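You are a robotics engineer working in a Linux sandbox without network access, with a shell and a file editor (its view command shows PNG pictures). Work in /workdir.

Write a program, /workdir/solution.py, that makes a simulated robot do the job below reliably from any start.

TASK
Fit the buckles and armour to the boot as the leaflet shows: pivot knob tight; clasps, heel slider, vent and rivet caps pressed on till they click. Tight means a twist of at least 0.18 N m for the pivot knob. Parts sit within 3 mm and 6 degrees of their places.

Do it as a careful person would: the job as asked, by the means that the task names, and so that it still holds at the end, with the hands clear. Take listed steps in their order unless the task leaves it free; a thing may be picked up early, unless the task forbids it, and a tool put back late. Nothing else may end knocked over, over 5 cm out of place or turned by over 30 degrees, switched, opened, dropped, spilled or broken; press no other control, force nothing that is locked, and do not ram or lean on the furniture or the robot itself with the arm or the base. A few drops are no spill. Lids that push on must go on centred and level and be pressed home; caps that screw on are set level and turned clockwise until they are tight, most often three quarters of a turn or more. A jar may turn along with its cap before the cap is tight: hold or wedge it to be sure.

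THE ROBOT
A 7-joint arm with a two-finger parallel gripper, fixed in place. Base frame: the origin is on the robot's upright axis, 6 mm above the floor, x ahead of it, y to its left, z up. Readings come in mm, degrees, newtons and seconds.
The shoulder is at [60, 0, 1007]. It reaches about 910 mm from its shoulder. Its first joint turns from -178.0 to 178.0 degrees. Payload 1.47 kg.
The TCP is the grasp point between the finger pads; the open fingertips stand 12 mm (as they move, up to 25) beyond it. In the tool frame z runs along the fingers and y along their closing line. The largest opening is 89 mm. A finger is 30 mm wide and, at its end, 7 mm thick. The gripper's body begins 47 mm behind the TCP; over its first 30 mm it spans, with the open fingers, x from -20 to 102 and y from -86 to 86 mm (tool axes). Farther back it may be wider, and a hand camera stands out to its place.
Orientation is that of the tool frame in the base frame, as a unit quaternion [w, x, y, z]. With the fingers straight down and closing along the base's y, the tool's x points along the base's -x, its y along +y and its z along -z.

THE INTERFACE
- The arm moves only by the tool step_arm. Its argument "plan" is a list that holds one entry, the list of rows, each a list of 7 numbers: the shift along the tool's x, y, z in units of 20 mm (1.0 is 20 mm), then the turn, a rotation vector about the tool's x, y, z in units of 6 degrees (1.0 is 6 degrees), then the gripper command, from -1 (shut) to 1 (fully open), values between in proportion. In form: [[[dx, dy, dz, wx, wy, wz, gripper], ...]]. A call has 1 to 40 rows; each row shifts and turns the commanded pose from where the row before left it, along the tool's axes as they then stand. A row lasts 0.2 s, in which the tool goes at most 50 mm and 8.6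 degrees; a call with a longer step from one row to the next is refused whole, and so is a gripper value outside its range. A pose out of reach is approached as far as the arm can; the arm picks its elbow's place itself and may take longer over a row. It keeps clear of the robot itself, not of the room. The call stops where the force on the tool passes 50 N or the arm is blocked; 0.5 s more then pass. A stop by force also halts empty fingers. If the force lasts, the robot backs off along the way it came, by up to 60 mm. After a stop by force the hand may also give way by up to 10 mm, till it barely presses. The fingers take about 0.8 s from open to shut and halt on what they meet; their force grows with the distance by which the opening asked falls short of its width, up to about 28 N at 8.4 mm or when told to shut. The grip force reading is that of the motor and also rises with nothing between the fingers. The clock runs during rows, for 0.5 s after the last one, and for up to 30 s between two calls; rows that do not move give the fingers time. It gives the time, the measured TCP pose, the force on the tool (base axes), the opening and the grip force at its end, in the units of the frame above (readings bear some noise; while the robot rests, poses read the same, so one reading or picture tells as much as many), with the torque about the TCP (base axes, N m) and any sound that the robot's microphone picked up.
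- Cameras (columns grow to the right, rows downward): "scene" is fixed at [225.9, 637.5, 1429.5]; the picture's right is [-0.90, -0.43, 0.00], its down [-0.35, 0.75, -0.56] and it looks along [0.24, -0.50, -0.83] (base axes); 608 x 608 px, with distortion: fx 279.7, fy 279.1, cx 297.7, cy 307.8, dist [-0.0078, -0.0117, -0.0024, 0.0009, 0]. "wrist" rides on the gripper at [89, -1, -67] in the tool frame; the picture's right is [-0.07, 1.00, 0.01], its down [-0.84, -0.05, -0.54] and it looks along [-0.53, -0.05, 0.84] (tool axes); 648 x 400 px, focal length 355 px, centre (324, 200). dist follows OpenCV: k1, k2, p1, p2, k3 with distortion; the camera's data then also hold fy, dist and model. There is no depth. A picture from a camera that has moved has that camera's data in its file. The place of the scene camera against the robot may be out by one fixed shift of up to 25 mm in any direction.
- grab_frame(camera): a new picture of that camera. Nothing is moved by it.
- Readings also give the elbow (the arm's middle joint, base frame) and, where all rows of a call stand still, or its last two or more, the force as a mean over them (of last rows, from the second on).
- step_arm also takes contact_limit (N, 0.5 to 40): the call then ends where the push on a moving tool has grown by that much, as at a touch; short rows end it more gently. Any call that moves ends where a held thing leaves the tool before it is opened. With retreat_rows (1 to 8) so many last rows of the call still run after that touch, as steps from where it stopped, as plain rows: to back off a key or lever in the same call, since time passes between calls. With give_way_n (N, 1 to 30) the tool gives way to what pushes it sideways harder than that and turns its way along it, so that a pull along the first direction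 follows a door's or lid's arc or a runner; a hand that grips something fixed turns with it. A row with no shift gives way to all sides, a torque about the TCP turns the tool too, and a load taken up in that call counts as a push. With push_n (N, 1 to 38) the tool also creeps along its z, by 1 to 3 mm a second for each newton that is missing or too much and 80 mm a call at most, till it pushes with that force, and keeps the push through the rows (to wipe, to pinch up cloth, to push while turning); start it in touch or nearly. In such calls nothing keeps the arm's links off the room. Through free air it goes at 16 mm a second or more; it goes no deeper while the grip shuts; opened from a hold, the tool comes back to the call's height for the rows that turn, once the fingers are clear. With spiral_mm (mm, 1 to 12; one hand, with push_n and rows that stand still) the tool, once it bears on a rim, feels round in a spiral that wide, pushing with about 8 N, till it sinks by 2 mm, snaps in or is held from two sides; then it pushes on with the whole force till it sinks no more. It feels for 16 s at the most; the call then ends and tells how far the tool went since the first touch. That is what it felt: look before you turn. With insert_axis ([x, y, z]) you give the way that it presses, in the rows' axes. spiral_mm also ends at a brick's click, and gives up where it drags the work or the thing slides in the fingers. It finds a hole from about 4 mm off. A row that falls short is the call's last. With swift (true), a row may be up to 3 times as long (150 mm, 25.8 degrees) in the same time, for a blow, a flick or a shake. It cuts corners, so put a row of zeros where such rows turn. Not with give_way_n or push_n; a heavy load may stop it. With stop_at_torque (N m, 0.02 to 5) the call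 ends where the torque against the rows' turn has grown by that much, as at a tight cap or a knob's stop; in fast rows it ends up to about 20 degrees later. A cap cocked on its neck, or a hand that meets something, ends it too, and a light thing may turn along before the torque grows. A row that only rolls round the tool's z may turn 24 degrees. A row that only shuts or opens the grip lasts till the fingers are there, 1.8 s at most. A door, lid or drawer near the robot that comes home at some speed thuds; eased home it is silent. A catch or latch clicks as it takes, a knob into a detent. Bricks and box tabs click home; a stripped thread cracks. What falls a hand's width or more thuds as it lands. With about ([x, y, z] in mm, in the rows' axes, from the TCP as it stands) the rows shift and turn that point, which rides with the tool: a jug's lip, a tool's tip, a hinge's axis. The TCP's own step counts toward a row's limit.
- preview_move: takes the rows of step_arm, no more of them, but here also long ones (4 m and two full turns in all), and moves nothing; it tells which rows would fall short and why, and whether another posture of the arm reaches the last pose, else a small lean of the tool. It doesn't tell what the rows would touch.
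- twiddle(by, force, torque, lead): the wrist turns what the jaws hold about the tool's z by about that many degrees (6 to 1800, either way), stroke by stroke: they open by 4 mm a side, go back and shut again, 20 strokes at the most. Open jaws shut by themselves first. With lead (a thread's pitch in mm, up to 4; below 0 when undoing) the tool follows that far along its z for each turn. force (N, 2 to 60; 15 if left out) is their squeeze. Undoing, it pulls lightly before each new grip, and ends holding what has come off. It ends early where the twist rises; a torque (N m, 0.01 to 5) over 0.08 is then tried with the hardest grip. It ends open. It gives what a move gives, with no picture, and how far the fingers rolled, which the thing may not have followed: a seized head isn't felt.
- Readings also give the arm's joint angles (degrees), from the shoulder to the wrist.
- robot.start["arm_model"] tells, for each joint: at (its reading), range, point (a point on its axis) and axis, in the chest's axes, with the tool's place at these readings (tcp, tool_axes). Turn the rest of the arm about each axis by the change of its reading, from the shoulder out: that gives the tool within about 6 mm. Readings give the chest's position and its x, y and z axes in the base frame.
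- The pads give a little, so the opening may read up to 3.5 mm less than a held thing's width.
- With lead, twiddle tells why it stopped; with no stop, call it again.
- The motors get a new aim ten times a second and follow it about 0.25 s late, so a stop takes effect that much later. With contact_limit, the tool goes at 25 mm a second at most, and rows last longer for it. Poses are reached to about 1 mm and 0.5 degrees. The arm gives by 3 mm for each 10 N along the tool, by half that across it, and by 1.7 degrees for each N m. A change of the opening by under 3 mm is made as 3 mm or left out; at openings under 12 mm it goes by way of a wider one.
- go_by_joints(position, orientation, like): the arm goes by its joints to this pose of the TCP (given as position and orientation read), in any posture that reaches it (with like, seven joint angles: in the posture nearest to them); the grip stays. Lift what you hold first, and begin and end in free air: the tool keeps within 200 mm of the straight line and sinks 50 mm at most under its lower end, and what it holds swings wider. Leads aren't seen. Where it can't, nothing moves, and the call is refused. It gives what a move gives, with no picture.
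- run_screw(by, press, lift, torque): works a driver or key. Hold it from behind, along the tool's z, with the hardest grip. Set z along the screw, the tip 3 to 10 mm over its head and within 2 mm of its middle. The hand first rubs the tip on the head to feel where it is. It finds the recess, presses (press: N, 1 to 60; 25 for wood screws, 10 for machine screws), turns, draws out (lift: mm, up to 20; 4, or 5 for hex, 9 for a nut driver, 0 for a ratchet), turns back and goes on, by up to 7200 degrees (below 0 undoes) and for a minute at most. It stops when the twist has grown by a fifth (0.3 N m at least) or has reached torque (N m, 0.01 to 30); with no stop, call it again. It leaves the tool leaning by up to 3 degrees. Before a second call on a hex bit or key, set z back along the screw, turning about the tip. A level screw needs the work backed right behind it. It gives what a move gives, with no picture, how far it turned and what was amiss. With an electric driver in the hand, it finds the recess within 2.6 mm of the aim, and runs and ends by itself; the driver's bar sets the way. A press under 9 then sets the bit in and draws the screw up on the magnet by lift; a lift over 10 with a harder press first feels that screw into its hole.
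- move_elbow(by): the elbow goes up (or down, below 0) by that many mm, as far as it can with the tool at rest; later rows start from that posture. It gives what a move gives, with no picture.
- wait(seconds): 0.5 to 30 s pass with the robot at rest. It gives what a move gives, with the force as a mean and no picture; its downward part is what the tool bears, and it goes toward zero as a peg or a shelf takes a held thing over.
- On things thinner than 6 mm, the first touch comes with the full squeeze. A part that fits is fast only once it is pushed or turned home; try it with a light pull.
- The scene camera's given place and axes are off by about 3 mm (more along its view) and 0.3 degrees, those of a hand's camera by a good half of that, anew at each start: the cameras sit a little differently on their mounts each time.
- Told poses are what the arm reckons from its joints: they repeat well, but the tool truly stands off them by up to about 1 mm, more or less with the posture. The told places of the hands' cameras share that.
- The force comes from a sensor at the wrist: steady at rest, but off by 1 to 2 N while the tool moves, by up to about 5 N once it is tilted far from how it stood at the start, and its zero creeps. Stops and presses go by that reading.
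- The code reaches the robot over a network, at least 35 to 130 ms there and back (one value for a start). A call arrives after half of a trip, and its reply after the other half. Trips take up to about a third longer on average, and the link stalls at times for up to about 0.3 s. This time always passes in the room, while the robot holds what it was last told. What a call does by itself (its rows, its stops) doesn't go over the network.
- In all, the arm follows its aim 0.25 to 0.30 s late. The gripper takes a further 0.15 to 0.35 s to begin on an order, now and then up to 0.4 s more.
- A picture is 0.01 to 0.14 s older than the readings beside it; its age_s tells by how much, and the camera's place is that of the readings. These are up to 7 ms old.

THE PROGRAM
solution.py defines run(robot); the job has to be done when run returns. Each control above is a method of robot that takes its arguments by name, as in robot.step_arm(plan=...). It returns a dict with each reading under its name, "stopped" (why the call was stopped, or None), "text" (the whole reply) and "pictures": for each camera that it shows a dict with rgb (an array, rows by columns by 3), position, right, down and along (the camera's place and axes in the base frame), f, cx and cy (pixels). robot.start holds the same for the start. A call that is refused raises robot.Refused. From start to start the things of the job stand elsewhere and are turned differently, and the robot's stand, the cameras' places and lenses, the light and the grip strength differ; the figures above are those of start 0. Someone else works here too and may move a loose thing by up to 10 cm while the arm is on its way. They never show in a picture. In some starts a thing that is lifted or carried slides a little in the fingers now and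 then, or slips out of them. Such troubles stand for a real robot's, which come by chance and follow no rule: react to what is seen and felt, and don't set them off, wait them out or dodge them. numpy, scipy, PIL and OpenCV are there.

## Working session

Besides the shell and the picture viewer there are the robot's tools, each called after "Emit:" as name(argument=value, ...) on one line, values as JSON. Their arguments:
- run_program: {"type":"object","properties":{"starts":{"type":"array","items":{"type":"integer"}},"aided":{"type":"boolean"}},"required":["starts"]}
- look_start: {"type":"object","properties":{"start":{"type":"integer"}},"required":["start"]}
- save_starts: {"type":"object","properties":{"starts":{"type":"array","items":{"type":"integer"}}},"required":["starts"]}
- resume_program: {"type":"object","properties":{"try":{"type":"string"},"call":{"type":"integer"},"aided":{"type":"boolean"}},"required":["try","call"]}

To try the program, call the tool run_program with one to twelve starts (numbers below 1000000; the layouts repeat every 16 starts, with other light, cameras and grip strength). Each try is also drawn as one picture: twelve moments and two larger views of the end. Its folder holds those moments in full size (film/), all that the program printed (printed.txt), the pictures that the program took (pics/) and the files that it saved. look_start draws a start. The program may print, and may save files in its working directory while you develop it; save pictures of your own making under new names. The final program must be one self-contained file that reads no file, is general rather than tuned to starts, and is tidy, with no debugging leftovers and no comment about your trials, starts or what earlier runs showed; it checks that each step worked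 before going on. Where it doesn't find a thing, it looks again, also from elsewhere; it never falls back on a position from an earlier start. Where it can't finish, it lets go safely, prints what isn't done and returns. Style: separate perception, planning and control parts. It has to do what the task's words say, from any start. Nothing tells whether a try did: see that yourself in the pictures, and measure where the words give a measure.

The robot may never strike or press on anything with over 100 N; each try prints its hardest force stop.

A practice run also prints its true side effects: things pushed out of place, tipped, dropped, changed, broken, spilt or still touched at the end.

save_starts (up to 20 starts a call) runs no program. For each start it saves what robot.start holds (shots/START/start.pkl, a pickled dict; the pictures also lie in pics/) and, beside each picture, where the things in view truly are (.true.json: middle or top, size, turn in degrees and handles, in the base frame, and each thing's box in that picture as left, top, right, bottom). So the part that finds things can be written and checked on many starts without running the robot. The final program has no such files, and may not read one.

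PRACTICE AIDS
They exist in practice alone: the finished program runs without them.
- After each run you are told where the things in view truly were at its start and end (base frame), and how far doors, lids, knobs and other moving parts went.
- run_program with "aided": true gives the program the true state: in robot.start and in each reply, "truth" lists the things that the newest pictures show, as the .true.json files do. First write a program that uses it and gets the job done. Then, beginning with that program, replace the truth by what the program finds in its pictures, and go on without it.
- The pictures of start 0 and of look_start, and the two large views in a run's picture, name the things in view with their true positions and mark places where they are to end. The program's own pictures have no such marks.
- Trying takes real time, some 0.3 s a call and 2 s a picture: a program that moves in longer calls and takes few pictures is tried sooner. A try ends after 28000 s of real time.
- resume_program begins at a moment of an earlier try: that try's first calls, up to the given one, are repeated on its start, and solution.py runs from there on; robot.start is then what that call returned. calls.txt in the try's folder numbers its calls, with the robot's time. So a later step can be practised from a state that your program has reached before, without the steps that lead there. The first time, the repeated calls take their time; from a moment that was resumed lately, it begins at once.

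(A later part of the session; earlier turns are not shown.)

```bash
cd /workdir && ls && wc -l src/*.py && cat src/a_head.py && cat src/e1_arm.py
```

```text
P0.npy
Q.npy
build.py
dd.py
dv.py
ed.py
hull.npy
kin.py
lg.py
lib0.py
p1.py
p2.py
p3.py
p4.py
p5.py
p6.py
p7.py
p8.py
pics
runs
seg.sh
shots
smoke.py
sol.py
solution.py
split.py
src
src_v18
src_v22
src_v26
st.py
start0
t1.py
t10.py
t11.py
t12.py
t13.py
t14.py
t15.py
t16.py
t17.py
t18.py
t2.py
t20.py
t21.py
t22.py
t23.py
t24.py
t25.py
t26.py
t27.py
t28.py
t3.py
t30.py
t31.py
t32.py
t33.py
t34.py
t35.py
t36.py
t4.py
t5.py
t6.py
t7.py
t8.py
t8b.py
t9.py
tc.py
tr.sh
trace.txt
tt.py
v
vw.py
x1.py
x2.py
x3.py
x_log.py
xd.py
xe.py
xk.py
xr.py
  129 src/a_head.py
  229 src/b_shapes.py
  113 src/c1_view.py
  161 src/c2_boot.py
  436 src/c3_parts.py
  406 src/d_plan.py
  145 src/e1_arm.py
  176 src/e2_look.py
  310 src/e3_job.py
 2105 total
"""Fits the buckles and the armour to the motorcycle boot, in the leaflet's order.

Lengths are in mm, angles in degrees and forces in newtons. The file has five parts:
geometry, the shapes of the kit and the hand, perception, planning and control.
"""
from contextlib import suppress
from dataclasses import dataclass, field, replace
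from functools import cached_property
from itertools import combinations, product

import cv2
import numpy as np
from scipy.optimize import least_squares
from scipy.spatial import cKDTree
from scipy.spatial.transform import Rotation

# ======================================================================================
# Geometry
# ======================================================================================

UP = np.array([0.0, 0.0, 1.0])
FLAT = np.array([1.0, 1.0, 0.0])


def norm(v):
    return np.linalg.norm(v, axis=-1)


def unit(v):
    return v / np.maximum(norm(v), 1e-9)[..., None]


def wrap(angle, period=360.0):
    return (angle + period / 2) % period - period / 2


def heading(angle):
    return np.array([np.cos(np.radians(angle)), np.sin(np.radians(angle)), 0.0])


def bearing(v):
    return float(np.degrees(np.arctan2(v[1], v[0])))


def turn(x=0.0, y=0.0, z=0.0):
    """The matrix of a rotation vector."""
    return Rotation.from_rotvec([x, y, z], degrees=True).as_matrix()


def turn_vector(matrix):
    return Rotation.from_matrix(matrix).as_rotvec(degrees=True)


def at_height(xy, z):
    xy = np.asarray(xy, float)[..., :2]
    return np.concatenate([xy, np.full(xy.shape[:-1] + (1,), float(z))], -1)


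def grid(*axes):
    """All combinations of the given values, one a row."""
    return np.stack(np.meshgrid(*axes, indexing="ij"), -1).reshape(-1, len(axes)).astype(float)


def span(reach, step):
    """Steps to both sides of zero."""
    count = int(reach / step + 1e-6)
    return np.arange(-count, count + 1) * float(step)


class Pose:
    """A frame: its origin p and the matrix R, whose columns are its axes."""

    def __init__(self, p=(0.0, 0.0, 0.0), R=None):
        self.p = np.array(p, float)
        self.R = np.eye(3) if R is None else np.array(R, float)

    def __call__(self, points):
        return np.asarray(points, float) @ self.R.T + self.p

    def __matmul__(self, other):
        return Pose(self(other.p), self.R @ other.R)

    def inverse(self):
        return Pose(-self.p @ self.R, self.R.T)

    def shifted(self, by):
        return Pose(self.p + by, self.R)

    def lifted(self, by):
        return self.shifted(by * UP)

    def at_height(self, z):
        return Pose(at_height(self.p, z), self.R)

    def towards(self, other, share):
        move = self.inverse() @ other
        return self @ Pose(share * move.p, turn(*(share * turn_vector(move.R))))

    def angle_to(self, other):
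        return float(norm(turn_vector(self.R.T @ other.R)))

    @property
    def yaw(self):
        return bearing(self.R[:, 0])

    @property
    def tilt(self):
        return float(np.degrees(np.arccos(np.clip(self.R[2, 2], -1, 1))))

    @property
    def upper_side(self):
        """Of its own six axis directions, the one that points most nearly up."""
        axis = abs(self.R[2]).argmax()
        return np.eye(3)[axis] * np.sign(self.R[2, axis])


def level(point, yaw=0.0):
    return Pose(point, turn(z=yaw))


def small_move(six):
    return Pose(six[:3], turn(*six[3:]))


def hand_axes(yaw, tilt=0.0):
    """Fingers down, the camera's side towards yaw, the fingers swung that way by tilt."""
    return turn(z=yaw) @ np.diag([1.0, -1.0, -1.0]) @ turn(y=tilt)


# ======================================================================================
# Control: the arm
# ======================================================================================

FELL_SHORT = "the arm fell short"


class Trouble(Exception):
    """Something that spoils the present attempt."""


class Slipped(Trouble):
    """The held part has left the fingers, or slid far in them."""


class NotFound(Trouble):
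    """A thing has been looked for everywhere, in vain."""


def grip_command(opening):
    return float(np.clip(2 * opening / FULL_OPENING - 1, -1, 1))


class Arm:
    """Moves the hand to poses in the base frame and keeps the latest readings."""

    def __init__(self, robot):
        self.robot = robot
        self.grip = 1.0
        self.correction = Pose()
        self.clicked = False
        self.read(robot.start)
        self.told_mount = self.pose.inverse() @ self.look().told

    @property
    def mount(self):
        return self.told_mount @ self.correction

    @property
    def is_gripping(self):
        return self.opening > 3.0 and self.squeeze > 1.0

    def call(self, control, **arguments):
        try:
            return getattr(self.robot, control)(**arguments)
        except self.robot.Refused as refusal:
            raise Trouble(f"the robot refused: {refusal}") from refusal

    def read(self, reply, aim=None):
        """Takes in the readings, and keeps track of the commanded pose round which they scatter."""
        w, x, y, z = reply["orientation"]
        self.pose = Pose(reply["position"], Rotation.from_quat([x, y, z, w]).as_matrix())
        self.opening = float(reply["gripper_width"])
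        self.squeeze = float(reply["finger_force"])
        self.joints = np.array(reply["joint angles"], float)
        self.clicked |= any(sound in str(reply.get("heard")) for sound in ("snap", "click"))
        there = aim and not reply["stopped"] and self.is_at(aim, 1.5)
        self.aim = aim.towards(self.pose, 0.25) if there else self.pose
        if "left the tool" in str(reply["stopped"]):
            raise Slipped("it slipped out of the fingers")
        return reply["stopped"]

    def is_at(self, pose, within):
        return norm(pose.p - self.pose.p) < within and pose.angle_to(self.pose) < within

    def look(self):
        picture = self.call("grab_frame", camera="wrist")["pictures"]["wrist"]
        return View(picture, self.pose, self.opening, self.correction)

    def steps(self, way):
        """Rows for step_arm, each with the pose at which it ends."""
        here = self.aim
        for goal in way:
            start = here
            count = int(max(norm(goal.p - here.p) / 48.0, here.angle_to(goal) / 8.3)) + 1
            for k in range(count):
                there = start.towards(goal, (k + 1) / count)
                move, here = here.inverse() @ there, there
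                yield [*(move.p / 20.0).tolist(), *(turn_vector(move.R) / 6.0).tolist(), self.grip], there

    def follow(self, way, **options):
        """Goes through the poses; tells why it stopped early, or None."""
        rows, aims = zip(*self.steps(way))
        for first in range(0, len(rows), 40):
            reply = self.call("step_arm", plan=[list(rows[first:first + 40])], **options)
            aim = aims[:first + 40][-1]
            if self.read(reply, aim) or not self.is_at(aim, 15.0):
                return reply["stopped"] or FELL_SHORT
        return None

    def go(self, *goals, step=40.0, **options):
        """A move through free air; after a push the arm takes up its give first."""
        stop = self.follow(way_through(self.aim, self.joints[6], goals, step), **options)
        if stop == FELL_SHORT and self.is_at(goals[-1], 35.0):
            stop = self.follow(goals[-1:], **options)
        if stop:
            raise Trouble(stop)

    def feel(self, goal, force, step=1.0):
        """Creeps to the goal; tells whether it touched something on the way."""
        count = int(norm(goal.p - self.aim.p) / step) + 1
        way = [self.aim.towards(goal, (k + 1) / count) for k in range(count)]
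        return self.follow(way, contact_limit=force) is not None

    def set_opening(self, opening):
        self.grip = grip_command(opening)
        self.follow([self.aim])

    def push(self, force, rows=3, roll=0.0, **options):
        row = [0.0] * 5 + [roll / rows / 6.0, self.grip]
        self.read(self.call("step_arm", plan=[[row] * rows], push_n=force, **options))

    def twist(self, angle, torque):
        """Screws in what is between the fingers; gives the angle turned and whether it is tight."""
        reply = self.call("twiddle", by=angle, force=20, torque=torque, lead=KNOB_LEAD)
        stop = str(self.read(reply))
        self.grip = grip_command(self.opening)
        if "nothing" in stop:
            raise Trouble("it is not between the fingers")
        return float(reply.get("fingers rolled", 0.0)), "torque asked" in stop

    def go_elbow_up(self, goal):
        """Goes by the joints, if they allow it, into the posture with the elbow over the arm's line."""
        x, y, z, w = Rotation.from_matrix(goal.R).as_quat().tolist()
        like = [azimuth(goal.p), 0.0, 0.0, 110.0, 0.0, 60.0, -wrist_setting(goal)[1]]
        try:
            self.read(self.robot.go_by_joints(position=goal.p.tolist(), orientation=[w, x, y, z], like=like), goal)
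        except self.robot.Refused:
            self.go(goal)

    def raise_elbow(self):
        if abs(self.joints[2]) > 45:
            self.read(self.call("move_elbow", by=300), self.aim)

    def travel(self, goal):
        """A move high over the table, which begins and ends with the elbow up."""
        self.raise_elbow()
        if abs(self.joints[2]) > 75:
            self.follow([self.aim.lifted(60)])
            self.go_elbow_up(ready_pose(azimuth(self.pose.p)))
        self.go(*map(within_reach, way_through(self.aim, self.joints[6], [goal], 39.0)[:-1]), goal)
        if abs(self.joints[2]) > 12:
            self.go_elbow_up(goal)
```

```bash
cd /workdir && cat src/d_plan.py
```

```text
# ======================================================================================
# Planning
# ======================================================================================

GRASP_TILTS = (0, -12, 12, -22, 22, -30, 30, 38, 45, 52, 58)
LAYING_UPS = np.array([hand_axes(0, tilt)[2] for tilt in range(-60, 80, 2)])
ENOUGH_ROOM = 14.0


def azimuth(point):
    return bearing(point - SHOULDER)


def radius(point):
    return float(norm((point - SHOULDER) * FLAT))


def wrist_ring_distance(local):
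    """From points in the tool frame to the ring on which the middle of the wrist lies."""
    return np.hypot(norm(local[..., :2]) - WRIST_ASIDE, local[..., 2] + WRIST_BEHIND)


def stretch(pose):
    return float(wrist_ring_distance(pose.inverse()(SHOULDER)))


def reachable(pose):
    return WRIST_REACH[0] < stretch(pose) < WRIST_REACH[1]


def within_reach(pose):
    """The pose, swung about the TCP and at last shifted by as much as the arm needs."""
    away = heading(azimuth(pose.p)) * np.sign(stretch(pose) - np.mean(WRIST_REACH))
    for _ in range(200):
        if reachable(pose):
            break
        if pose.R[:, 2] @ away < 0.85:
            pose = Pose(pose.p, turn(*np.cross(away, UP)) @ pose.R)
        else:
            pose = pose.shifted(-3.0 * away)
    return pose


def wrist_setting(pose):
    """The hand's swing from the vertical and its roll, both against the arm's own plane."""
    R = turn(z=-azimuth(pose.p)) @ pose.R
    axis = np.cross(-UP, R[:, 2])
    swing = unit(axis) * np.degrees(np.arctan2(norm(axis), -R[2, 2]))
    return swing, bearing(R[:, 0] @ turn(*swing))


def strain(pose):
    """How awkward a pose is for the arm: a far roll, or a swing that straightens the wrist."""
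    swing, roll = wrist_setting(pose)
    straight = np.clip((radius(pose.p) - 250) / 12, 0, 60)
    return 0.01 * abs(roll) + 0.08 * max(0.0, abs(roll) - 140) + 0.1 * max(0.0, -swing[1] - straight)


def way_through(start, last_joint, goals, step):
    """Poses along straight lines, rolling the way that keeps the last joint off its stops."""
    way = []
    swing0, roll0 = wrist_setting(start)
    roll0 = wrap(roll0 + last_joint) - last_joint
    for end in goals:
        swing1, roll1 = wrist_setting(end)
        nearest = roll0 + wrap(roll1 - roll0)
        if abs(nearest) < 190 or abs(nearest - roll0) < 20:
            roll1 = nearest
        angle = norm(swing1 - swing0) + abs(roll1 - roll0 + wrap(azimuth(end.p) - azimuth(start.p)))
        count = int(max(norm(end.p - start.p) / step, angle / 7.5)) + 1
        for t in np.arange(1, count + 1) / count:
            p = start.p + t * (end.p - start.p)
            swing, roll = swing0 + t * (swing1 - swing0), roll0 + t * (roll1 - roll0)
            way.append(Pose(p, turn(z=azimuth(p)) @ turn(*swing) @ hand_axes(roll)))
        start, swing0, roll0 = end, swing1, roll1
    return way


def ready_pose(direction):
    return Pose(SHOULDER + 420 * heading(direction) + 30 * UP, hand_axes(direction, 10))


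def looking_at(point, axes, distance, mount):
    """The hand's pose that has the point in the middle of the wrist camera's picture."""
    return Pose(point - axes @ mount([0.0, 0.0, distance]), axes)


def solid_points(outline, bottom, top):
    """Points on the top and the walls of an upright block."""
    outline = np.float32(outline)
    rim = np.vstack([np.linspace(a, b, int(norm(b - a) / 5) + 1, endpoint=False)
                     for a, b in zip(outline, np.roll(outline, -1, axis=0))])
    cells = grid(*(np.arange(low, high, 8.0) for low, high in zip(outline.min(0), outline.max(0))))
    lid = [cell for cell in cells if cv2.pointPolygonTest(outline, tuple(cell), False) > 0]
    return np.vstack([at_height(lid, top)] + [at_height(rim, z) for z in np.arange(top, bottom, -10.0)])


def clearance(pose, opening, points):
    """The distance from the hand and the wrist to the nearest of the points, up to 30 mm."""
    local = pose.inverse()(points)
    wrist = np.min(wrist_ring_distance(local) - WRIST_RADIUS, initial=30.0)
    local = local[(abs(local - [24, 0, -110]) < [120, 116, 170]).all(1)]
    boxes = hand_boxes(opening)
    outside = abs(local[:, None] - boxes.mean(1)) - abs(boxes[:, 1] - boxes[:, 0]) / 2
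    return float(np.min(norm(np.maximum(outside, 0)) + np.minimum(outside.max(-1), 0), initial=wrist))


def lowest_tip(pose, opening):
    return float(pose(tip_corners(opening))[:, 2].min())


def body_depth(up):
    """How far the hand's body or the wrist reaches under the TCP; up is in the tool frame."""
    wrist = WRIST_BEHIND * up[..., 2] + WRIST_ASIDE * norm(up[..., :2]) + WRIST_RADIUS
    return np.maximum(-(up @ HAND_CORNERS.T).min(-1), wrist)


class Bench:
    """What is known of the table: the boot, the leaflet, the strap rest and the parts."""

    def __init__(self, boot):
        self.boot = boot
        self.fixture = boot.place(np.vstack([PINS] + [solid_points(*block) for block in FIXTURE]))
        self.leaflet = np.zeros((0, 3))
        self.rest = np.zeros((0, 3))
        self.loose = []
        self.fitted = []
        self.failed_grips = []
        self.travel_height = boot.table + 152.0 * boot.scale + 50.0

    def obstacles(self, over, without=None):
        """Points on everything that stands higher than a level."""
        loose = [part for part in self.loose if (part.score > 0.55 or part in self.known(part.kind))
                 and not (without and part.overlaps(without))]
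        points = np.vstack([self.fixture, self.leaflet, self.rest] + [part.points for part in loose + self.fitted])
        return points[points[:, 2] > over + 2]

    def hides(self, eye, point):
        """Whether the boot, what is on it or the leaflet stands between the eye and a point."""
        ray = (eye - point) / (eye - point)[2]
        for outline, _, top in FIXTURE:
            rise = self.boot.table + (top - 12) * self.boot.scale - point[2]
            x, y, _ = self.boot.local(point + rise * ray)
            if rise > 0 and cv2.pointPolygonTest(np.float32(outline), (x, y), True) > 3:
                return True
        for part in self.fitted:
            rise = part.centre[2] - point[2]
            if rise > 30 and part.covers(point + rise * ray):
                return True
        crossing = point + (self.leaflet[:, 2:] - point[2]) * ray
        return bool((norm(crossing - self.leaflet) < 10).any())

    def on_table(self, point):
        x, y, _ = self.boot.pose.inverse()(point)
        return -700 < x < 560 and -300 < y < 330

    def is_new(self, part):
        """Whether a stray can be where it seems, and isn't a part or a boss that is known."""
        others = self.fitted + [other for kind in KINDS for other in self.known(kind) if other.score > 0.45]
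        if any(may_be(part, other) for other in others):
            return False
        on_pin = norm(self.boot.pins - part.centre).min() < 16 and any(map(part.covers, self.boot.pins))
        return self.on_table(part.centre) and part.corners[:, 2].min() > self.boot.table - 6 and not (
            on_pin and part.kind is CAP and not self.fitted[-1].covers(part.centre))

    def note(self, view, parts):
        """Takes newly seen parts into the list and gives those that can be real."""
        parts = [part for part in parts if self.on_table(part.centre) and not self.hides(view.camera.p, part.centre)
                 and not any(other.astray and other.overlaps(part) for other in self.loose)]
        self.loose = best_apart(self.loose + parts)
        return parts

    def note_rest(self):
        """The strap rest lies under the straps, across them."""
        cells = grid(span(38, 7.5), span(30, 7.5), [0]) * self.boot.scale
        straps = [strap for strap in self.known(STRAP) if strap.pose.p[2] > self.boot.table + 5]
        self.rest = np.vstack([self.rest] + [strap.pose(cells) for strap in straps])

    def forget(self, part):
        self.loose = [other for other in self.loose if not other.overlaps(part)]

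    def forget_shown(self, view, centre, reach):
        """Forgets the parts near a point that a new view would show whole."""
        self.loose = [part for part in self.loose
                      if part.astray or norm(part.centre - centre) > reach or not view.sees(part.corners).all()
                      or any(self.hides(view.camera.p, corner) for corner in part.corners[::3])]

    def update(self, part):
        self.forget(part)
        self.loose.append(part)

    def wanted(self, kind):
        return sum(k is kind for k, _ in STEPS) - sum(part.kind is kind for part in self.fitted)

    def known(self, kind):
        """The likeliest loose parts of a kind, as many as are still to be fitted."""
        parts = [part for part in self.loose if part.kind is kind]
        return sorted(parts, key=lambda part: -part.astray - part.score)[:self.wanted(kind)]

    def missing(self, kinds):
        return [kind for kind in kinds if sum(p.score > 0.45 for p in self.known(kind)) < self.wanted(kind)]

    def bare_pins(self):
        return [n for n, pin in enumerate(self.boot.pins) if not any(part.covers(pin) for part in self.fitted)]

    def has_failed(self, pose):
        return any(norm(pose.p - grip.p) < 5 and pose.angle_to(grip) < 10 for grip in self.failed_grips)

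    def seat(self, place):
        return self.boot.pose @ Pose(place.p * self.boot.scale, place.R)

    def way_up(self, pose, held=None):
        """Poses from the given one back along the fingers, then up till the boot can be passed."""
        up = pose.R[2]
        depth = max(30.0, body_depth(up), -(held.corners @ up).min() if held else 0.0)
        top = self.travel_height + depth - 30.0
        if pose.p[2] > top - 10.0:
            return [pose]
        way = [pose @ Pose([0.0, 0.0, -back]) for back in (20.0, 45.0)]
        heights = np.arange(top, way[-1].p[2], -30.0)[::-1]
        return [within_reach(p) for p in way + [way[-1].at_height(z) for z in heights]]


def viewpoint(bench, points, height, mount, taken, side):
    """An easy pose that shows the points nearly from the given side, and not as views taken did."""
    middle = points.mean(0)
    options = []
    for yaw, tilt, aside in product(span(150, 50), range(0, 70, 8), span(0.3, 0.3)):
        axes = hand_axes(azimuth(middle) + yaw, tilt)
        ray, eye = unit(axes @ mount.R @ [aside, -0.18, 1.0]), axes @ mount.p
        pose = Pose(middle - eye - ray * (middle[2] - eye[2] - height) / ray[2], axes)
        if reachable(pose):
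            slant = np.degrees(np.arccos(np.clip(-ray @ unit(side), -1, 1)))
            repeats = sum(norm(unit(middle - view.camera.p) - ray) < 0.35 for view in taken)
            options.append((0.004 * slant ** 2 + 2 * strain(pose) + abs(aside) + 12 * repeats, pose))
    best, least = None, np.inf
    for cost, pose in sorted(options, key=lambda option: option[0]):
        if cost < least and clearance(pose, FULL_OPENING, bench.leaflet) > 25:
            cost += 30 * np.mean([bench.hides(pose(mount.p), point) for point in points])
            if cost < least:
                best, least = pose, cost
    return best


@dataclass(frozen=True)
class Grasp:
    """A way to take a part."""

    yaw: float           # the part's axis that the fingers lie along
    along: float         # how far along it from the middle they take the part
    width: float
    spare: float         # by this much they open wider
    tips: float = 1.0    # how far over the part's underside they end
    skew: float = 0.0    # their turn against that axis
    tilt: float = 0.0
    lean: float = 0.0    # sideways, so that one finger stands higher
    doubt: float = 0.0

    @property
    def opening(self):
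        return min(self.width + self.spare, FULL_OPENING)

    def pose(self, part, tips):
        """The hand's pose with the fingers' lowest corner that far over the part's underside."""
        frame = part.box[0]
        yaw = frame.yaw + self.yaw + self.skew
        axes = turn(*(self.lean * heading(yaw))) @ hand_axes(yaw, self.tilt)
        corner = -np.sign(self.tilt) * FINGER_HALF_WIDTH
        back = corner * max(0.0, 1 - abs(self.tilt) / 45) ** 2 * heading(yaw)
        dip = (self.opening / 2 + FINGER_THICKNESS) * abs(np.sin(np.radians(self.lean)))
        spot = frame(self.along * heading(self.yaw)) + back + (tips + dip) * UP
        return Pose(spot - axes @ [corner, 0.0, fingertip(self.width)], axes)


def fitting_grasps(part):
    """Upright grasps in which a part can go straight to its seat."""
    kind, shape = part.kind, part.kind.shape
    yaws = (0, 180) if shape.period else range(0, 360, 15)
    along, width, tips = np.array([kind.grip_x - shape.centre[0], shape.size[1], kind.grip_z]) * part.scale
    return [Grasp(yaw, along * heading(yaw)[0], width, spare, tips) for yaw, spare in product(yaws, (18.0, 9.0))]


def holds(part):
    """Upright grasps of all sorts: across a part or along it, off its middle, askew."""
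    length, width, _ = part.box[1]
    if not part.kind.shape.period and part.pose.upper_side[2]:
        return [Grasp(yaw, share * width, width, 0.0) for yaw, share in product(range(0, 360, 15), span(0.15, 0.15))]
    widest = -part.kind.shape.centre[0] * part.scale
    across = [Grasp(yaw, along * heading(yaw)[0], (width + 20 * abs(heading(skew)[1])) / heading(skew)[0], 0.0, skew=skew)
              for yaw, skew, along in product((0, 180), span(30, 15),
                                              [widest] if part.kind is GUARD else span(0.3, 0.3) * length)]
    lengthwise = [Grasp(yaw, share * width, abs(heading(skew)[:2]) @ [length, width], 0.0, skew=skew, doubt=1.0)
                  for yaw, skew, share in product((90, 270), span(15, 15), span(0.3, 0.3))]
    return [hold for hold in across + lengthwise if hold.width < FULL_OPENING - 8]


def moving_grasps(part):
    """Any grasp that will do to move a part to a better place, or to turn it over."""
    grasps = []
    for hold, tilt, spare, side in product(holds(part), GRASP_TILTS, (16.0, 8.0), (0, -1, 1)):
        rise = np.clip(0.8 * part.box[1][2] - 4.5, 0, 8)
        lean = side * np.degrees(np.arcsin(rise / (hold.width + spare / 2 + FINGER_THICKNESS)))
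        doubt = hold.doubt + 0.2 * abs(hold.skew) + 0.1 * abs(tilt) + 0.15 * abs(hold.along) + 5 * abs(side)
        grasp = replace(hold, spare=spare, tilt=tilt, lean=lean)
        if not side or 3 < abs(lean) < 20:
            if part.pose.tilt > 40:
                doubt += 0.6 * laying(part.moved(grasp.pose(part, grasp.tips).inverse()), grasp.opening)[1]
            grasps.append(replace(grasp, doubt=doubt))
    return grasps


def dragging_grasps(part):
    """Ways to set the shut fingertips on a part, slanting, to draw it into the open."""
    return [Grasp(yaw, share * abs(heading(yaw) @ part.box[1]), 0.0, 0.0, skew=skew, tilt=tilt,
                  doubt=10 * share + 0.05 * abs(tilt))
            for yaw, share, skew, tilt in product(range(0, 360, 90), (0.0, 0.2, 0.35), range(0, 360, 30),
                                                  (-30, 30, 45, 58))]


def best_grasp(bench, part, grasps, least):
    """The grasp that keeps best clear of everything, or None if none keeps the least distance."""
    points = bench.obstacles(part.box[0].p[2], without=part)
    points = points[norm((points - part.centre) * FLAT) < 400]
    best, best_merit = None, -np.inf
    for grasp in sorted(grasps, key=lambda g: g.doubt):
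        pose = grasp.pose(part, 1.0)
        ease = 0.25 * grasp.spare - grasp.doubt - strain(pose)
        if ease + ENOUGH_ROOM < best_merit or not reachable(pose) or bench.has_failed(pose):
            continue
        room = min(clearance(pose, grasp.opening, points), ENOUGH_ROOM)
        if room >= least and ease + room > best_merit and all(
                clearance(above, grasp.opening, points) >= least for above in bench.way_up(pose)):
            best, best_merit = grasp, ease + room
    return best


def squared_up(held):
    """A part in an upright grasp, as the flat pads have turned and centred it."""
    yaw = 0 if held.pose.R[0, 0] > 0 or not held.kind.shape.period else 180
    return replace(held, pose=Pose(held.pose.p * [1, 0, 1], hand_axes(yaw).T))


def laying(held, opening):
    """The hand's pose that lays a held part at the origin most nearly upright, and what is amiss."""
    ups = np.vstack([held.pose.R[:, 2], LAYING_UPS])
    part, tips = (-(ups @ points.T).min(1) for points in (held.corners, tip_corners(opening)))
    height = np.maximum.reduce([part, tips, body_depth(ups) + 4])
    amiss = np.degrees(np.arccos(np.clip(ups @ ups[0], -1, 1))) + 0.6 * (height - part) + 3 * (height - np.maximum(part, tips))
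    up = ups[amiss.argmin()]
    ahead = unit(np.cross(up, [0.0, 1.0, 0.0]))
    axes = np.array([ahead, np.cross(up, ahead), up])
    return Pose(at_height(-axes @ held.centre, height[amiss.argmin()]), axes), amiss.min()


def free_spot(bench, hand, held, opening):
    """The hand's pose that lays a held part where it can be taken again with room to spare."""
    points = bench.obstacles(bench.boot.table)
    spots = bench.boot.pose(grid(np.arange(-500, 360, 15), np.arange(-190, 150, 15), [0]))
    room = cKDTree(points[:, :2]).query(spots[:, :2])[0] - held.kind.shape.size[0] / 2
    tall = cKDTree(points[points[:, 2] > bench.boot.table + 40, :2]).query(spots[:, :2])[0]
    reach = norm((spots - SHOULDER) * FLAT)
    merit = (np.minimum(room, 35) + np.minimum(tall, 105) - 0.05 * norm(spots - hand.p)
             - 0.5 * np.maximum(0, abs(reach - 530) - 140) - 100 * (room < 8))
    lying, amiss = laying(held, opening)

    def is_free(pose):
        return reachable(pose) and all(clearance(p, opening, points) > 8 for p in [pose] + bench.way_up(pose))

    # A part that needs another turn has to be taken from the opposite side next.
    for sides, spot in product([(0, 180), (0,)] if amiss > 60 else [(0,)], spots[np.argsort(-merit)[:200]]):
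        yaw = hand.yaw + azimuth(spot) - azimuth(hand.p)
        for spin in sorted(span(180, 30), key=lambda s: 0.03 * abs(s) + strain(level(spot, yaw + s) @ lying)):
            if all(is_free(level(spot, yaw + spin + side) @ lying) for side in sides):
                return level(spot, yaw + spin) @ lying
    return None


def low_way(bench, start, last_joint, end, held, opening):
    """The lowest clear way for a held part, as legs up, across and down; None if there is none."""
    points = bench.obstacles(bench.boot.table)
    tree = cKDTree(points)

    def is_free(pose):
        return (reachable(pose) and clearance(pose, opening, points) > 8
                and tree.query(pose(held.points))[0].min() > 8
                and min(pose(held.corners)[:, 2].min(), lowest_tip(pose, opening)) > bench.boot.table + 24)

    up, down = bench.way_up(start, held), bench.way_up(end, held)
    for k in range(1, min(len(up), len(down)) - 2):
        if all(map(is_free, way_through(up[k], last_joint, [down[k]], 12.0))):
            return up[:k + 1], [down[k]], down[k:0:-1]
    return None


def turned_seat(bench, held, seat, opening):
    """Of the turns in which a held part fits its seat, the one that suits the hand best."""
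    points = bench.obstacles(seat.p[2])
    points = points[norm((points - seat.p) * FLAT) > 5]

    def merit(option):
        hand = option @ held.pose.inverse()
        return min(clearance(hand, opening, points), ENOUGH_ROOM) - 3 * strain(hand)

    return max((seat @ level([0, 0, 0], yaw) for yaw in np.arange(0, 360, held.kind.shape.period or 15)), key=merit)
```

```bash
cd /workdir && cat src/e2_look.py src/e3_job.py
```

```text
# ======================================================================================
# Control: looking around
# ======================================================================================

# Places in the boot's frame, with the hand's turn and tilt, from which the pins are measured.
PIN_VIEWS = (((-165, 20), 0, 26), ((-165, 20), 0, 0), ((-130, 20), -80, 0), ((10, 0), -80, 0),
             ((60, -110), -80, 0), ((50, -120), 0, 0), ((30, -30), 0, 26), ((20, 0), 0, 0),
             ((20, -20), 80, 0), ((-130, 20), 80, 0))
# Places round the boot that are looked at in search of parts.
OPEN_PLACES = ((-430, 20), (-430, -150), (-170, -130), (220, -160), (230, 0), (210, 130))
NOOKS = ((125, -30), (125, -150), (380, -100), (380, 100), (125, 70), (10, -110), (-90, -60),
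         (-220, -65), (-100, -220), (-300, -60), (-560, -130), (-560, 50), (-320, 70), (0, 110), (-160, 100))
BYWAYS = ((-170, 60), (40, -70), (20, 90), (380, 0), (-560, -40))


def sight_boot(arm, place):
    """Looks for the boot at a place and makes sure of it from a second point of view."""
    z = SHOULDER[2] - 130.0
    direction = azimuth(place)
    spot = at_height(place, z) - 30 * heading(direction)
    arm.travel(within_reach(looking_at(spot, hand_axes(direction, 30), 320, arm.mount)))
    first = arm.look()
    pins = match_pins(first, z)
    if not pins:
        return None
    boot = rough_boot(first, pins, z)
    spot = boot.place([-40, -50, SEAT])
    arm.travel(within_reach(looking_at(spot, hand_axes(azimuth(spot), 10), 300, arm.mount)))
    second = arm.look()
    again = match_pins(second, z)
    if len(pins) + len(again) < 16:
        return None
    boot, _, error = adjust_boot(boot, [(first, pins), (second, again)])
    return boot if error < 1.5 and 0.8 < boot.scale < 1.2 else None


def find_boot(arm):
    """Tries what the fixed camera suggests, then every direction."""
    ahead = azimuth(arm.pose.p)
    arm.go_elbow_up(ready_pose(ahead))
    scene = View(arm.call("grab_frame", camera="scene")["pictures"]["scene"])
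    likely = [place for place in dark_places(scene) if abs(wrap(azimuth(place) - ahead)) < 80]
    sweep = [SHOULDER + 570 * heading(ahead + side) for side in sorted(span(100, 20), key=abs)]
    for place in likely + sweep:
        boot = abs(azimuth(place)) < 165 and sight_boot(arm, place)
        if boot:
            return boot
    raise NotFound("the boot was not found")


def measure_boot(arm, boot):
    """Measures the boot from close by, and with it the wrist camera's mounting."""
    sightings = []
    for spot, yaw, tilt in PIN_VIEWS:
        axes = hand_axes(boot.pose.yaw + 90 + yaw, tilt)
        arm.go(within_reach(looking_at(boot.place([*spot, SEAT + 11]), axes, 190, arm.mount)))
        view = arm.look()
        sightings.append((view, boot.measure(view, reach=4.0)))
        if len(sightings) > 1:
            boot, arm.correction, error = adjust_boot(boot, sightings)
    if error > 1.0 or sum(len(pins) for _, pins in sightings) < 25:
        raise Trouble("the boot could not be measured")
    return boot


class Lookout:
    """Keeps the bench up to date by looking at it."""

    def __init__(self, arm, bench):
        self.arm, self.bench = arm, bench

    def measure_leaflet(self):
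        """Takes overlapping pictures along the far side of the boot."""
        boot, views = self.bench.boot, []
        for x in (-170, -250, -330, -410, -90, -10, 70, 150):
            spot = boot.place([x, -20, 0])
            axes = hand_axes(azimuth(spot), 40)
            self.arm.travel(within_reach(Pose(at_height(spot, self.bench.travel_height + 90), axes)))
            views.append(self.arm.look())
            leaflet = find_leaflet(views, boot) if len(views) > 2 else None
            if leaflet is not None:
                self.bench.leaflet = leaflet
                return

    def look_at(self, points, rise=0.0, taken=(), side=UP):
        pose = viewpoint(self.bench, points, self.bench.travel_height + rise, self.arm.mount, taken, side)
        if pose:
            self.arm.travel(pose)
        return self.arm.look()

    def look_round(self, point, rise=10.0):
        """Three views of a point, from different sides."""
        views = []
        for _ in range(3):
            views.append(self.look_at(point[None], rise, views))
        return views

    def scan(self, view, centre, reach):
        bench = self.bench
        kinds = [kind for kind in KINDS if bench.wanted(kind)]
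        return bench.note(view, find_parts(view, kinds, bench.boot, centre, reach))

    def search(self, kinds):
        """Looks at place after place till no part of these kinds is missing."""
        for places, rise in ((OPEN_PLACES, 70.0), (NOOKS, 15.0)):
            for place in places:
                if self.bench.missing(kinds):
                    spot = self.bench.boot.place([*place, 5])
                    self.scan(self.look_at(spot[None], rise), spot, 120 + 2 * rise)

    def survey(self):
        self.measure_leaflet()
        self.search(KINDS)
        self.bench.note_rest()

    def confirm(self, part):
        """Looks at a part and its neighbours again; gives it as it lies now, or None."""
        bench, views = self.bench, []
        bench.forget(part)
        for _ in range(3):
            views.append(self.look_at(part.corners[::len(part.corners) // 8], taken=views))
            bench.forget_shown(views[-1], part.centre, 70)
            found = [other for other in self.scan(views[-1], part.centre, 150)
                     if other.kind is part.kind and norm(other.centre - part.centre) < 25]
            if found or not bench.missing([part.kind]):
                return max(found, key=lambda other: other.score, default=None)
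        return None

    def find_slots(self, views, clasp):
        """Three sides of a clasp are alike, so this looks at its flanks for the fourth."""
        views = views + [self.look_at(clasp.centre[None], side=UP + option.pose.R[:, 2])
                         for option in rolls(clasp) if not option.pose.upper_side[2]]
        options = [refit_freely(views, option, depth=6.0) for option in rolls(clasp)]
        return max(options, key=lambda option: slot_evidence(views, option, self.bench))

    def examine(self, part):
        """Looks from several sides how a stray lies; gives it as it lies, or None."""
        self.bench.forget(part)
        views = self.look_round(part.centre)
        for stray in likely_strays(views, part.kind, self.bench, part.centre, 45.0, [part])[:1]:
            if stray.kind is CLASP and stray.is_blank:
                stray = self.find_slots(views, stray)
            stray = settled(views, stray, self.bench.boot)
            self.bench.update(stray)
            return stray
        return None

    def hunt(self, kind, near):
        """Looks for a part that may lie anywhere and on any side, beginning near a point."""
        boot = self.bench.boot
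        near = at_height(near, boot.table + 60)
        spots = boot.place(at_height(OPEN_PLACES + BYWAYS, 60))
        for spot in [near] + sorted(spots, key=lambda other: norm(other - near)):
            guesses = likely_strays(self.look_round(spot, 40.0), kind, self.bench, spot, 200.0)
            if any(self.examine(guess) for guess in guesses[:3]):
                return

    def locate(self, kind):
        """A loose part of this kind, just seen."""
        bench = self.bench
        for _ in range(6):
            if not bench.known(kind):
                self.search([kind])
            if not bench.known(kind):
                self.hunt(kind, bench.boot.pose.p)
            if not bench.known(kind):
                break
            known = bench.known(kind)[0]
            part = self.examine(known) if known.astray else self.confirm(known)
            if part:
                return part
            if bench.missing([kind]):
                self.hunt(kind, known.centre)
        raise NotFound(f"no {kind.name} was found")


# ======================================================================================
# Control: fetching parts
# ======================================================================================

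SOFT_SQUEEZES = np.array([1.8, 2.4, 3.0])    # by this much the opening falls short of a soft part's width
RELEASE = 8.0                                # by this much the fingers open to let go


class Picker:
    """Takes parts off the table and lays them back."""

    def __init__(self, arm, bench, lookout):
        self.arm, self.bench, self.lookout = arm, bench, lookout
        self.held = None    # the part that was taken and isn't accounted for yet, in the tool frame

    def rise(self):
        self.arm.go(*self.bench.way_up(self.arm.aim, self.held))

    def come_down(self, pose):
        """Goes over everything and down towards a pose, but for the last stretch."""
        way = self.bench.way_up(pose, self.held)[::-1]
        self.arm.travel(way[0])
        self.arm.go(way[0], *way[1:-1])

    def approach(self, part, grasp):
        """Brings the open hand close to a part; gives the part as it shows from there."""
        self.arm.set_opening(grasp.opening)
        self.come_down(grasp.pose(part, 1.0))
        seen = refit(self.arm.look(), part)
        if seen.score > 0.3:
            return seen
        if part.astray:
            return part
        self.rise()
        self.lookout.confirm(part)
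        self.lookout.search([part.kind])
        raise Trouble("it is no longer where it was")

    def grip(self, part, grasp):
        """Feels for the surface beside the part, and shuts the fingers just over it."""
        arm, (frame, size) = self.arm, part.box
        arm.go(grasp.pose(part, 1.0) @ Pose([0, 0, -25]))
        arm.go(grasp.pose(part, 4.5), step=4.0, contact_limit=4.0)
        touched = arm.feel(arm.aim.lifted(frame.p[2] - 4 - lowest_tip(arm.aim, arm.opening)), 2.5)
        surface = lowest_tip(arm.pose, arm.opening) - frame.p[2] if touched else 0.0
        if surface > max(5.0, 0.55 * size[2] * part.astray):
            raise Trouble("the fingers met something")
        arm.go(grasp.pose(part, surface + grasp.tips))
        for opening in grasp.width - SOFT_SQUEEZES if part.kind.soft else [0.0]:
            arm.set_opening(opening)
            if arm.is_gripping and arm.opening > 0.6 * size[:2].min():
                return
            arm.set_opening(grasp.opening)
        raise Trouble("the fingers missed it")

    def take(self, part, grasp):
        self.bench.failed_grips.append(grasp.pose(part, 1.0))
        part = self.approach(part, grasp)
        self.grip(part, grasp)
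        self.bench.failed_grips.pop()
        self.bench.forget(part)
        self.held = part.moved(self.arm.pose.inverse())

    def let_go(self):
        self.arm.set_opening(self.arm.opening + RELEASE)

    def carry(self, pose):
        """Brings the held part close to a pose on the table, no higher than need be."""
        arm = self.arm
        legs = low_way(self.bench, arm.aim, arm.joints[6], pose, self.held, arm.opening)
        if legs:
            for leg in legs:
                arm.go(*leg)
        else:
            self.rise()
            self.come_down(pose)

    def touch_down(self, pose):
        if not self.arm.feel(pose.lifted(4), 3.0, step=3.0):
            self.arm.feel(pose.lifted(-3), 3.0)

    def put_down(self):
        """Lays the held part on a free place of the table, as nearly upright as the grip allows."""
        arm = self.arm
        spot = free_spot(self.bench, arm.pose, self.held, arm.opening + RELEASE)
        if spot is None:
            raise Trouble("there is no room to lay it down")
        self.carry(spot)
        self.touch_down(spot)
        self.let_go()
        self.bench.update(replace(self.held.moved(arm.pose), score=1.0))
        self.held = None
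        self.rise()

    def drag(self, part):
        """Draws a part out of a corner with the shut fingertips."""
        arm, top = self.arm, part.moved(Pose(part.box[1] * UP))
        grasp = best_grasp(self.bench, top, dragging_grasps(top), 2.0)
        if grasp is None:
            self.bench.failed_grips.clear()
            raise Trouble("the hand can't get at it")
        self.bench.failed_grips.append(grasp.pose(top, 1.0))
        arm.set_opening(0.0)
        self.come_down(grasp.pose(top, 0.0))
        self.touch_down(grasp.pose(top, 0.0))
        pressed, away = arm.aim.lifted(-1.5), -45 * unit(arm.aim.R[:, 2] * FLAT)
        arm.go(pressed, pressed.shifted(away), step=4.0)
        self.bench.forget(part)
        self.bench.update(replace(part.moved(Pose(away / 2)), astray=True))
        self.rise()

    def fetch(self, kind):
        """Ends with a part of this kind upright in the hand, moving or turning it first if need be."""
        for _ in range(7):
            part = self.lookout.locate(kind)
            direct = not part.astray and best_grasp(self.bench, part, fitting_grasps(part), 4.0)
            grasp = direct or best_grasp(self.bench, part, moving_grasps(part), 2.0)
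            if not grasp:
                self.drag(part)
                continue
            self.take(part, grasp)
            if direct and abs(self.arm.opening - grasp.width) < 1.5 + kind.soft:
                self.held = squared_up(self.held)
                self.rise()
                return
            self.held.astray |= bool(direct)
            self.put_down()
        raise Trouble("it could not be taken upright")

    def get_clear(self):
        """Rises from wherever a move has ended; straight up, if the arm can't back off."""
        arm = self.arm
        arm.raise_elbow()
        try:
            self.rise()
        except Trouble:
            arm.go(within_reach(arm.aim.at_height(self.bench.way_up(arm.aim, self.held)[-1].p[2])))

    def empty_hand(self):
        """Gets the hand clear, and lays down what it holds."""
        self.get_clear()
        if self.held and self.arm.is_gripping:
            self.held.astray = True
            self.put_down()

    def recover(self):
        """Empties the hand, and finds a part that has got away."""
        self.empty_hand()
        if self.held:
            kind, self.held = self.held.kind, None
            self.arm.set_opening(FULL_OPENING)
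            self.lookout.hunt(kind, self.arm.pose.p)


# ======================================================================================
# Control: fitting parts
# ======================================================================================

HOME = 2.0           # a part that stops nearer than this over its seat has reached it
PRESS = 38.0
KNOB_TORQUE = 0.26   # N m; tight is 0.18
ATTEMPTS = 12


def lies_on(seen, part):
    return seen.score > 0.3 and norm(seen.centre - part.centre) < 2.2 and seen.pose.angle_to(part.pose) < 4.5


class Fitter:
    """Brings parts to their seats, fastens them and checks them."""

    def __init__(self, arm, bench):
        self.arm, self.bench = arm, bench
        self.lookout = Lookout(arm, bench)
        self.picker = Picker(arm, bench, self.lookout)
        self.drifts = []    # places on the boot, each with how far off the arm's readings were there

    def drift(self, view, seat):
        """By how much the bare pins near a seat show off their places."""
        boot, held = self.bench.boot, self.picker.held.moved(view.tool)
        bare = [n for n in self.bench.bare_pins() if not hides(view, held, boot.pins[n], 6.0)]
        offsets = [view.on_plane(pixel, boot.pins[n, 2]) - boot.pins[n]
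                   for n, pixel in boot.measure(view, 2.0, bare).items()]
        offsets = [offset for offset in offsets if norm(offset) < 1.8]
        if offsets:
            self.drifts.insert(0, (seat.p, np.median(offsets, axis=0)))
        return min(self.drifts, key=lambda d: norm(d[0] - seat.p), default=(None, np.zeros(3)))[1]

    def line_up(self, seat):
        """Looks at the held part and the pins; gives the hand's pose with the part at home."""
        arm, held = self.arm, self.picker.held
        hover = (seat @ held.pose.inverse()) @ Pose([-25, 0, -42])
        arm.travel(hover.at_height(max(hover.p[2], self.bench.travel_height)))
        arm.go(hover)
        view = arm.look()
        seen = refit_held(view, held)
        if seen.score < 0.2:
            raise Trouble("it has shifted in the fingers")
        if seen.score > 0.45 and 1.0 < seen.pose.p[2] - held.pose.p[2] < 5.0:
            self.picker.held = held = seen
        return (seat @ held.pose.inverse()).shifted(self.drift(view, seat))

    def gap(self, goal):
        return self.arm.pose.p[2] - goal.p[2]

    def set_on(self, goal):
        """Lowers the held part over its pins, feeling round for them if it stops on their heads."""
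        arm, kind = self.arm, self.picker.held.kind
        arm.go(goal.lifted(42), goal.lifted(31))
        arm.clicked = False
        with suppress(Slipped):
            arm.feel(goal.lifted(-5), 3.0 if kind.soft else 6.0)
            if kind.fastening == "screwed":
                arm.push(4.0, rows=8, roll=150.0)
            elif kind.fastening == "pressed" and not arm.clicked:
                arm.push(PRESS, spiral_mm=3)
            for _ in range(2):
                if kind.fastening == "laid" and self.gap(goal) > HOME:
                    arm.push(5.0 if kind.soft else 10.0, spiral_mm=3)
        if self.gap(goal) > kind.slack and not arm.clicked:
            raise Trouble("it does not go over its pins")
        self.picker.let_go()

    def press_top(self, part):
        """Presses on the middle of a part with the shut fingertips."""
        arm = self.arm
        top = part.pose(part.kind.shape.size * part.scale * UP) + fingertip(0.0) * UP
        touch = min((Pose(top, hand_axes(part.pose.yaw + flip)) for flip in (0, 180)), key=strain)
        self.picker.rise()
        arm.set_opening(0.0)
        self.picker.come_down(touch)
        self.picker.touch_down(touch)
        arm.push(PRESS, rows=8)
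        arm.go(touch.lifted(30))

    def is_seated(self, part):
        """Looks whether the part lies on its seat; in doubt, also from other sides."""
        self.arm.go(self.arm.aim.at_height(part.pose.p[2] + 77))
        if lies_on(refit(self.arm.look().halved, part.on_pins, reach=0.0, spin=0.0), part):
            return True
        self.picker.rise()
        return lies_on(refit_freely(self.lookout.look_round(part.centre), part.on_pins, depth=6.0), part)

    def click(self, part):
        for _ in range(3):
            if not self.arm.clicked:
                self.press_top(part)
        return self.arm.clicked

    def tighten(self, part):
        """Turns the knob till it is tight, following it down its thread."""
        grasp = replace(fitting_grasps(part)[0], yaw=azimuth(part.centre) - part.pose.yaw)
        home, gap = grasp.pose(part, grasp.tips), KNOB_THREAD
        self.arm.go(home.lifted(gap))
        for _ in range(8):
            self.arm.feel(home.lifted(max(gap - 1.0, 0.0)), 12.0, step=5.0)
            angle, tight = self.arm.twist(720, KNOB_TORQUE)
            gap -= KNOB_LEAD * angle / 360
            if tight:
                return self.is_seated(part)
        return False

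    def attempt(self, kind, place):
        picker = self.picker
        picker.fetch(kind)
        seat = turned_seat(self.bench, picker.held, self.bench.seat(place), self.arm.opening + RELEASE)
        self.set_on(self.line_up(seat))
        part = Part(kind, seat, self.bench.boot.scale)
        fasten = {"laid": self.is_seated, "pressed": self.click, "screwed": self.tighten}[kind.fastening]
        if not fasten(part):
            raise Trouble("it is not home on its seat")
        self.bench.fitted.append(part)
        picker.held = None

    def fit(self, kind, place):
        for _ in range(ATTEMPTS):
            try:
                self.picker.recover()
                self.attempt(kind, place)
                return
            except NotFound:
                raise
            except Trouble as trouble:
                print(f"{kind.name}: {trouble}")
        raise Trouble(f"the {kind.name} would not go on")

    def withdraw(self):
        """Leaves the hand empty and clear of everything."""
        for _ in range(3):
            try:
                self.picker.empty_hand()
                return
            except Trouble as trouble:
                print(f"withdrawing: {trouble}")


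def run(robot):
    fitter, undone = None, list(STEPS)
    try:
        arm = Arm(robot)
        fitter = Fitter(arm, Bench(measure_boot(arm, find_boot(arm))))
        fitter.lookout.survey()
        while undone:
            fitter.fit(*undone[0])
            undone.pop(0)
        print("All parts are fitted.")
    except Trouble as trouble:
        print(f"Stopped, as {trouble}. Not fitted: {', '.join(kind.name for kind, _ in undone)}.")
    if fitter:
        fitter.withdraw()
```

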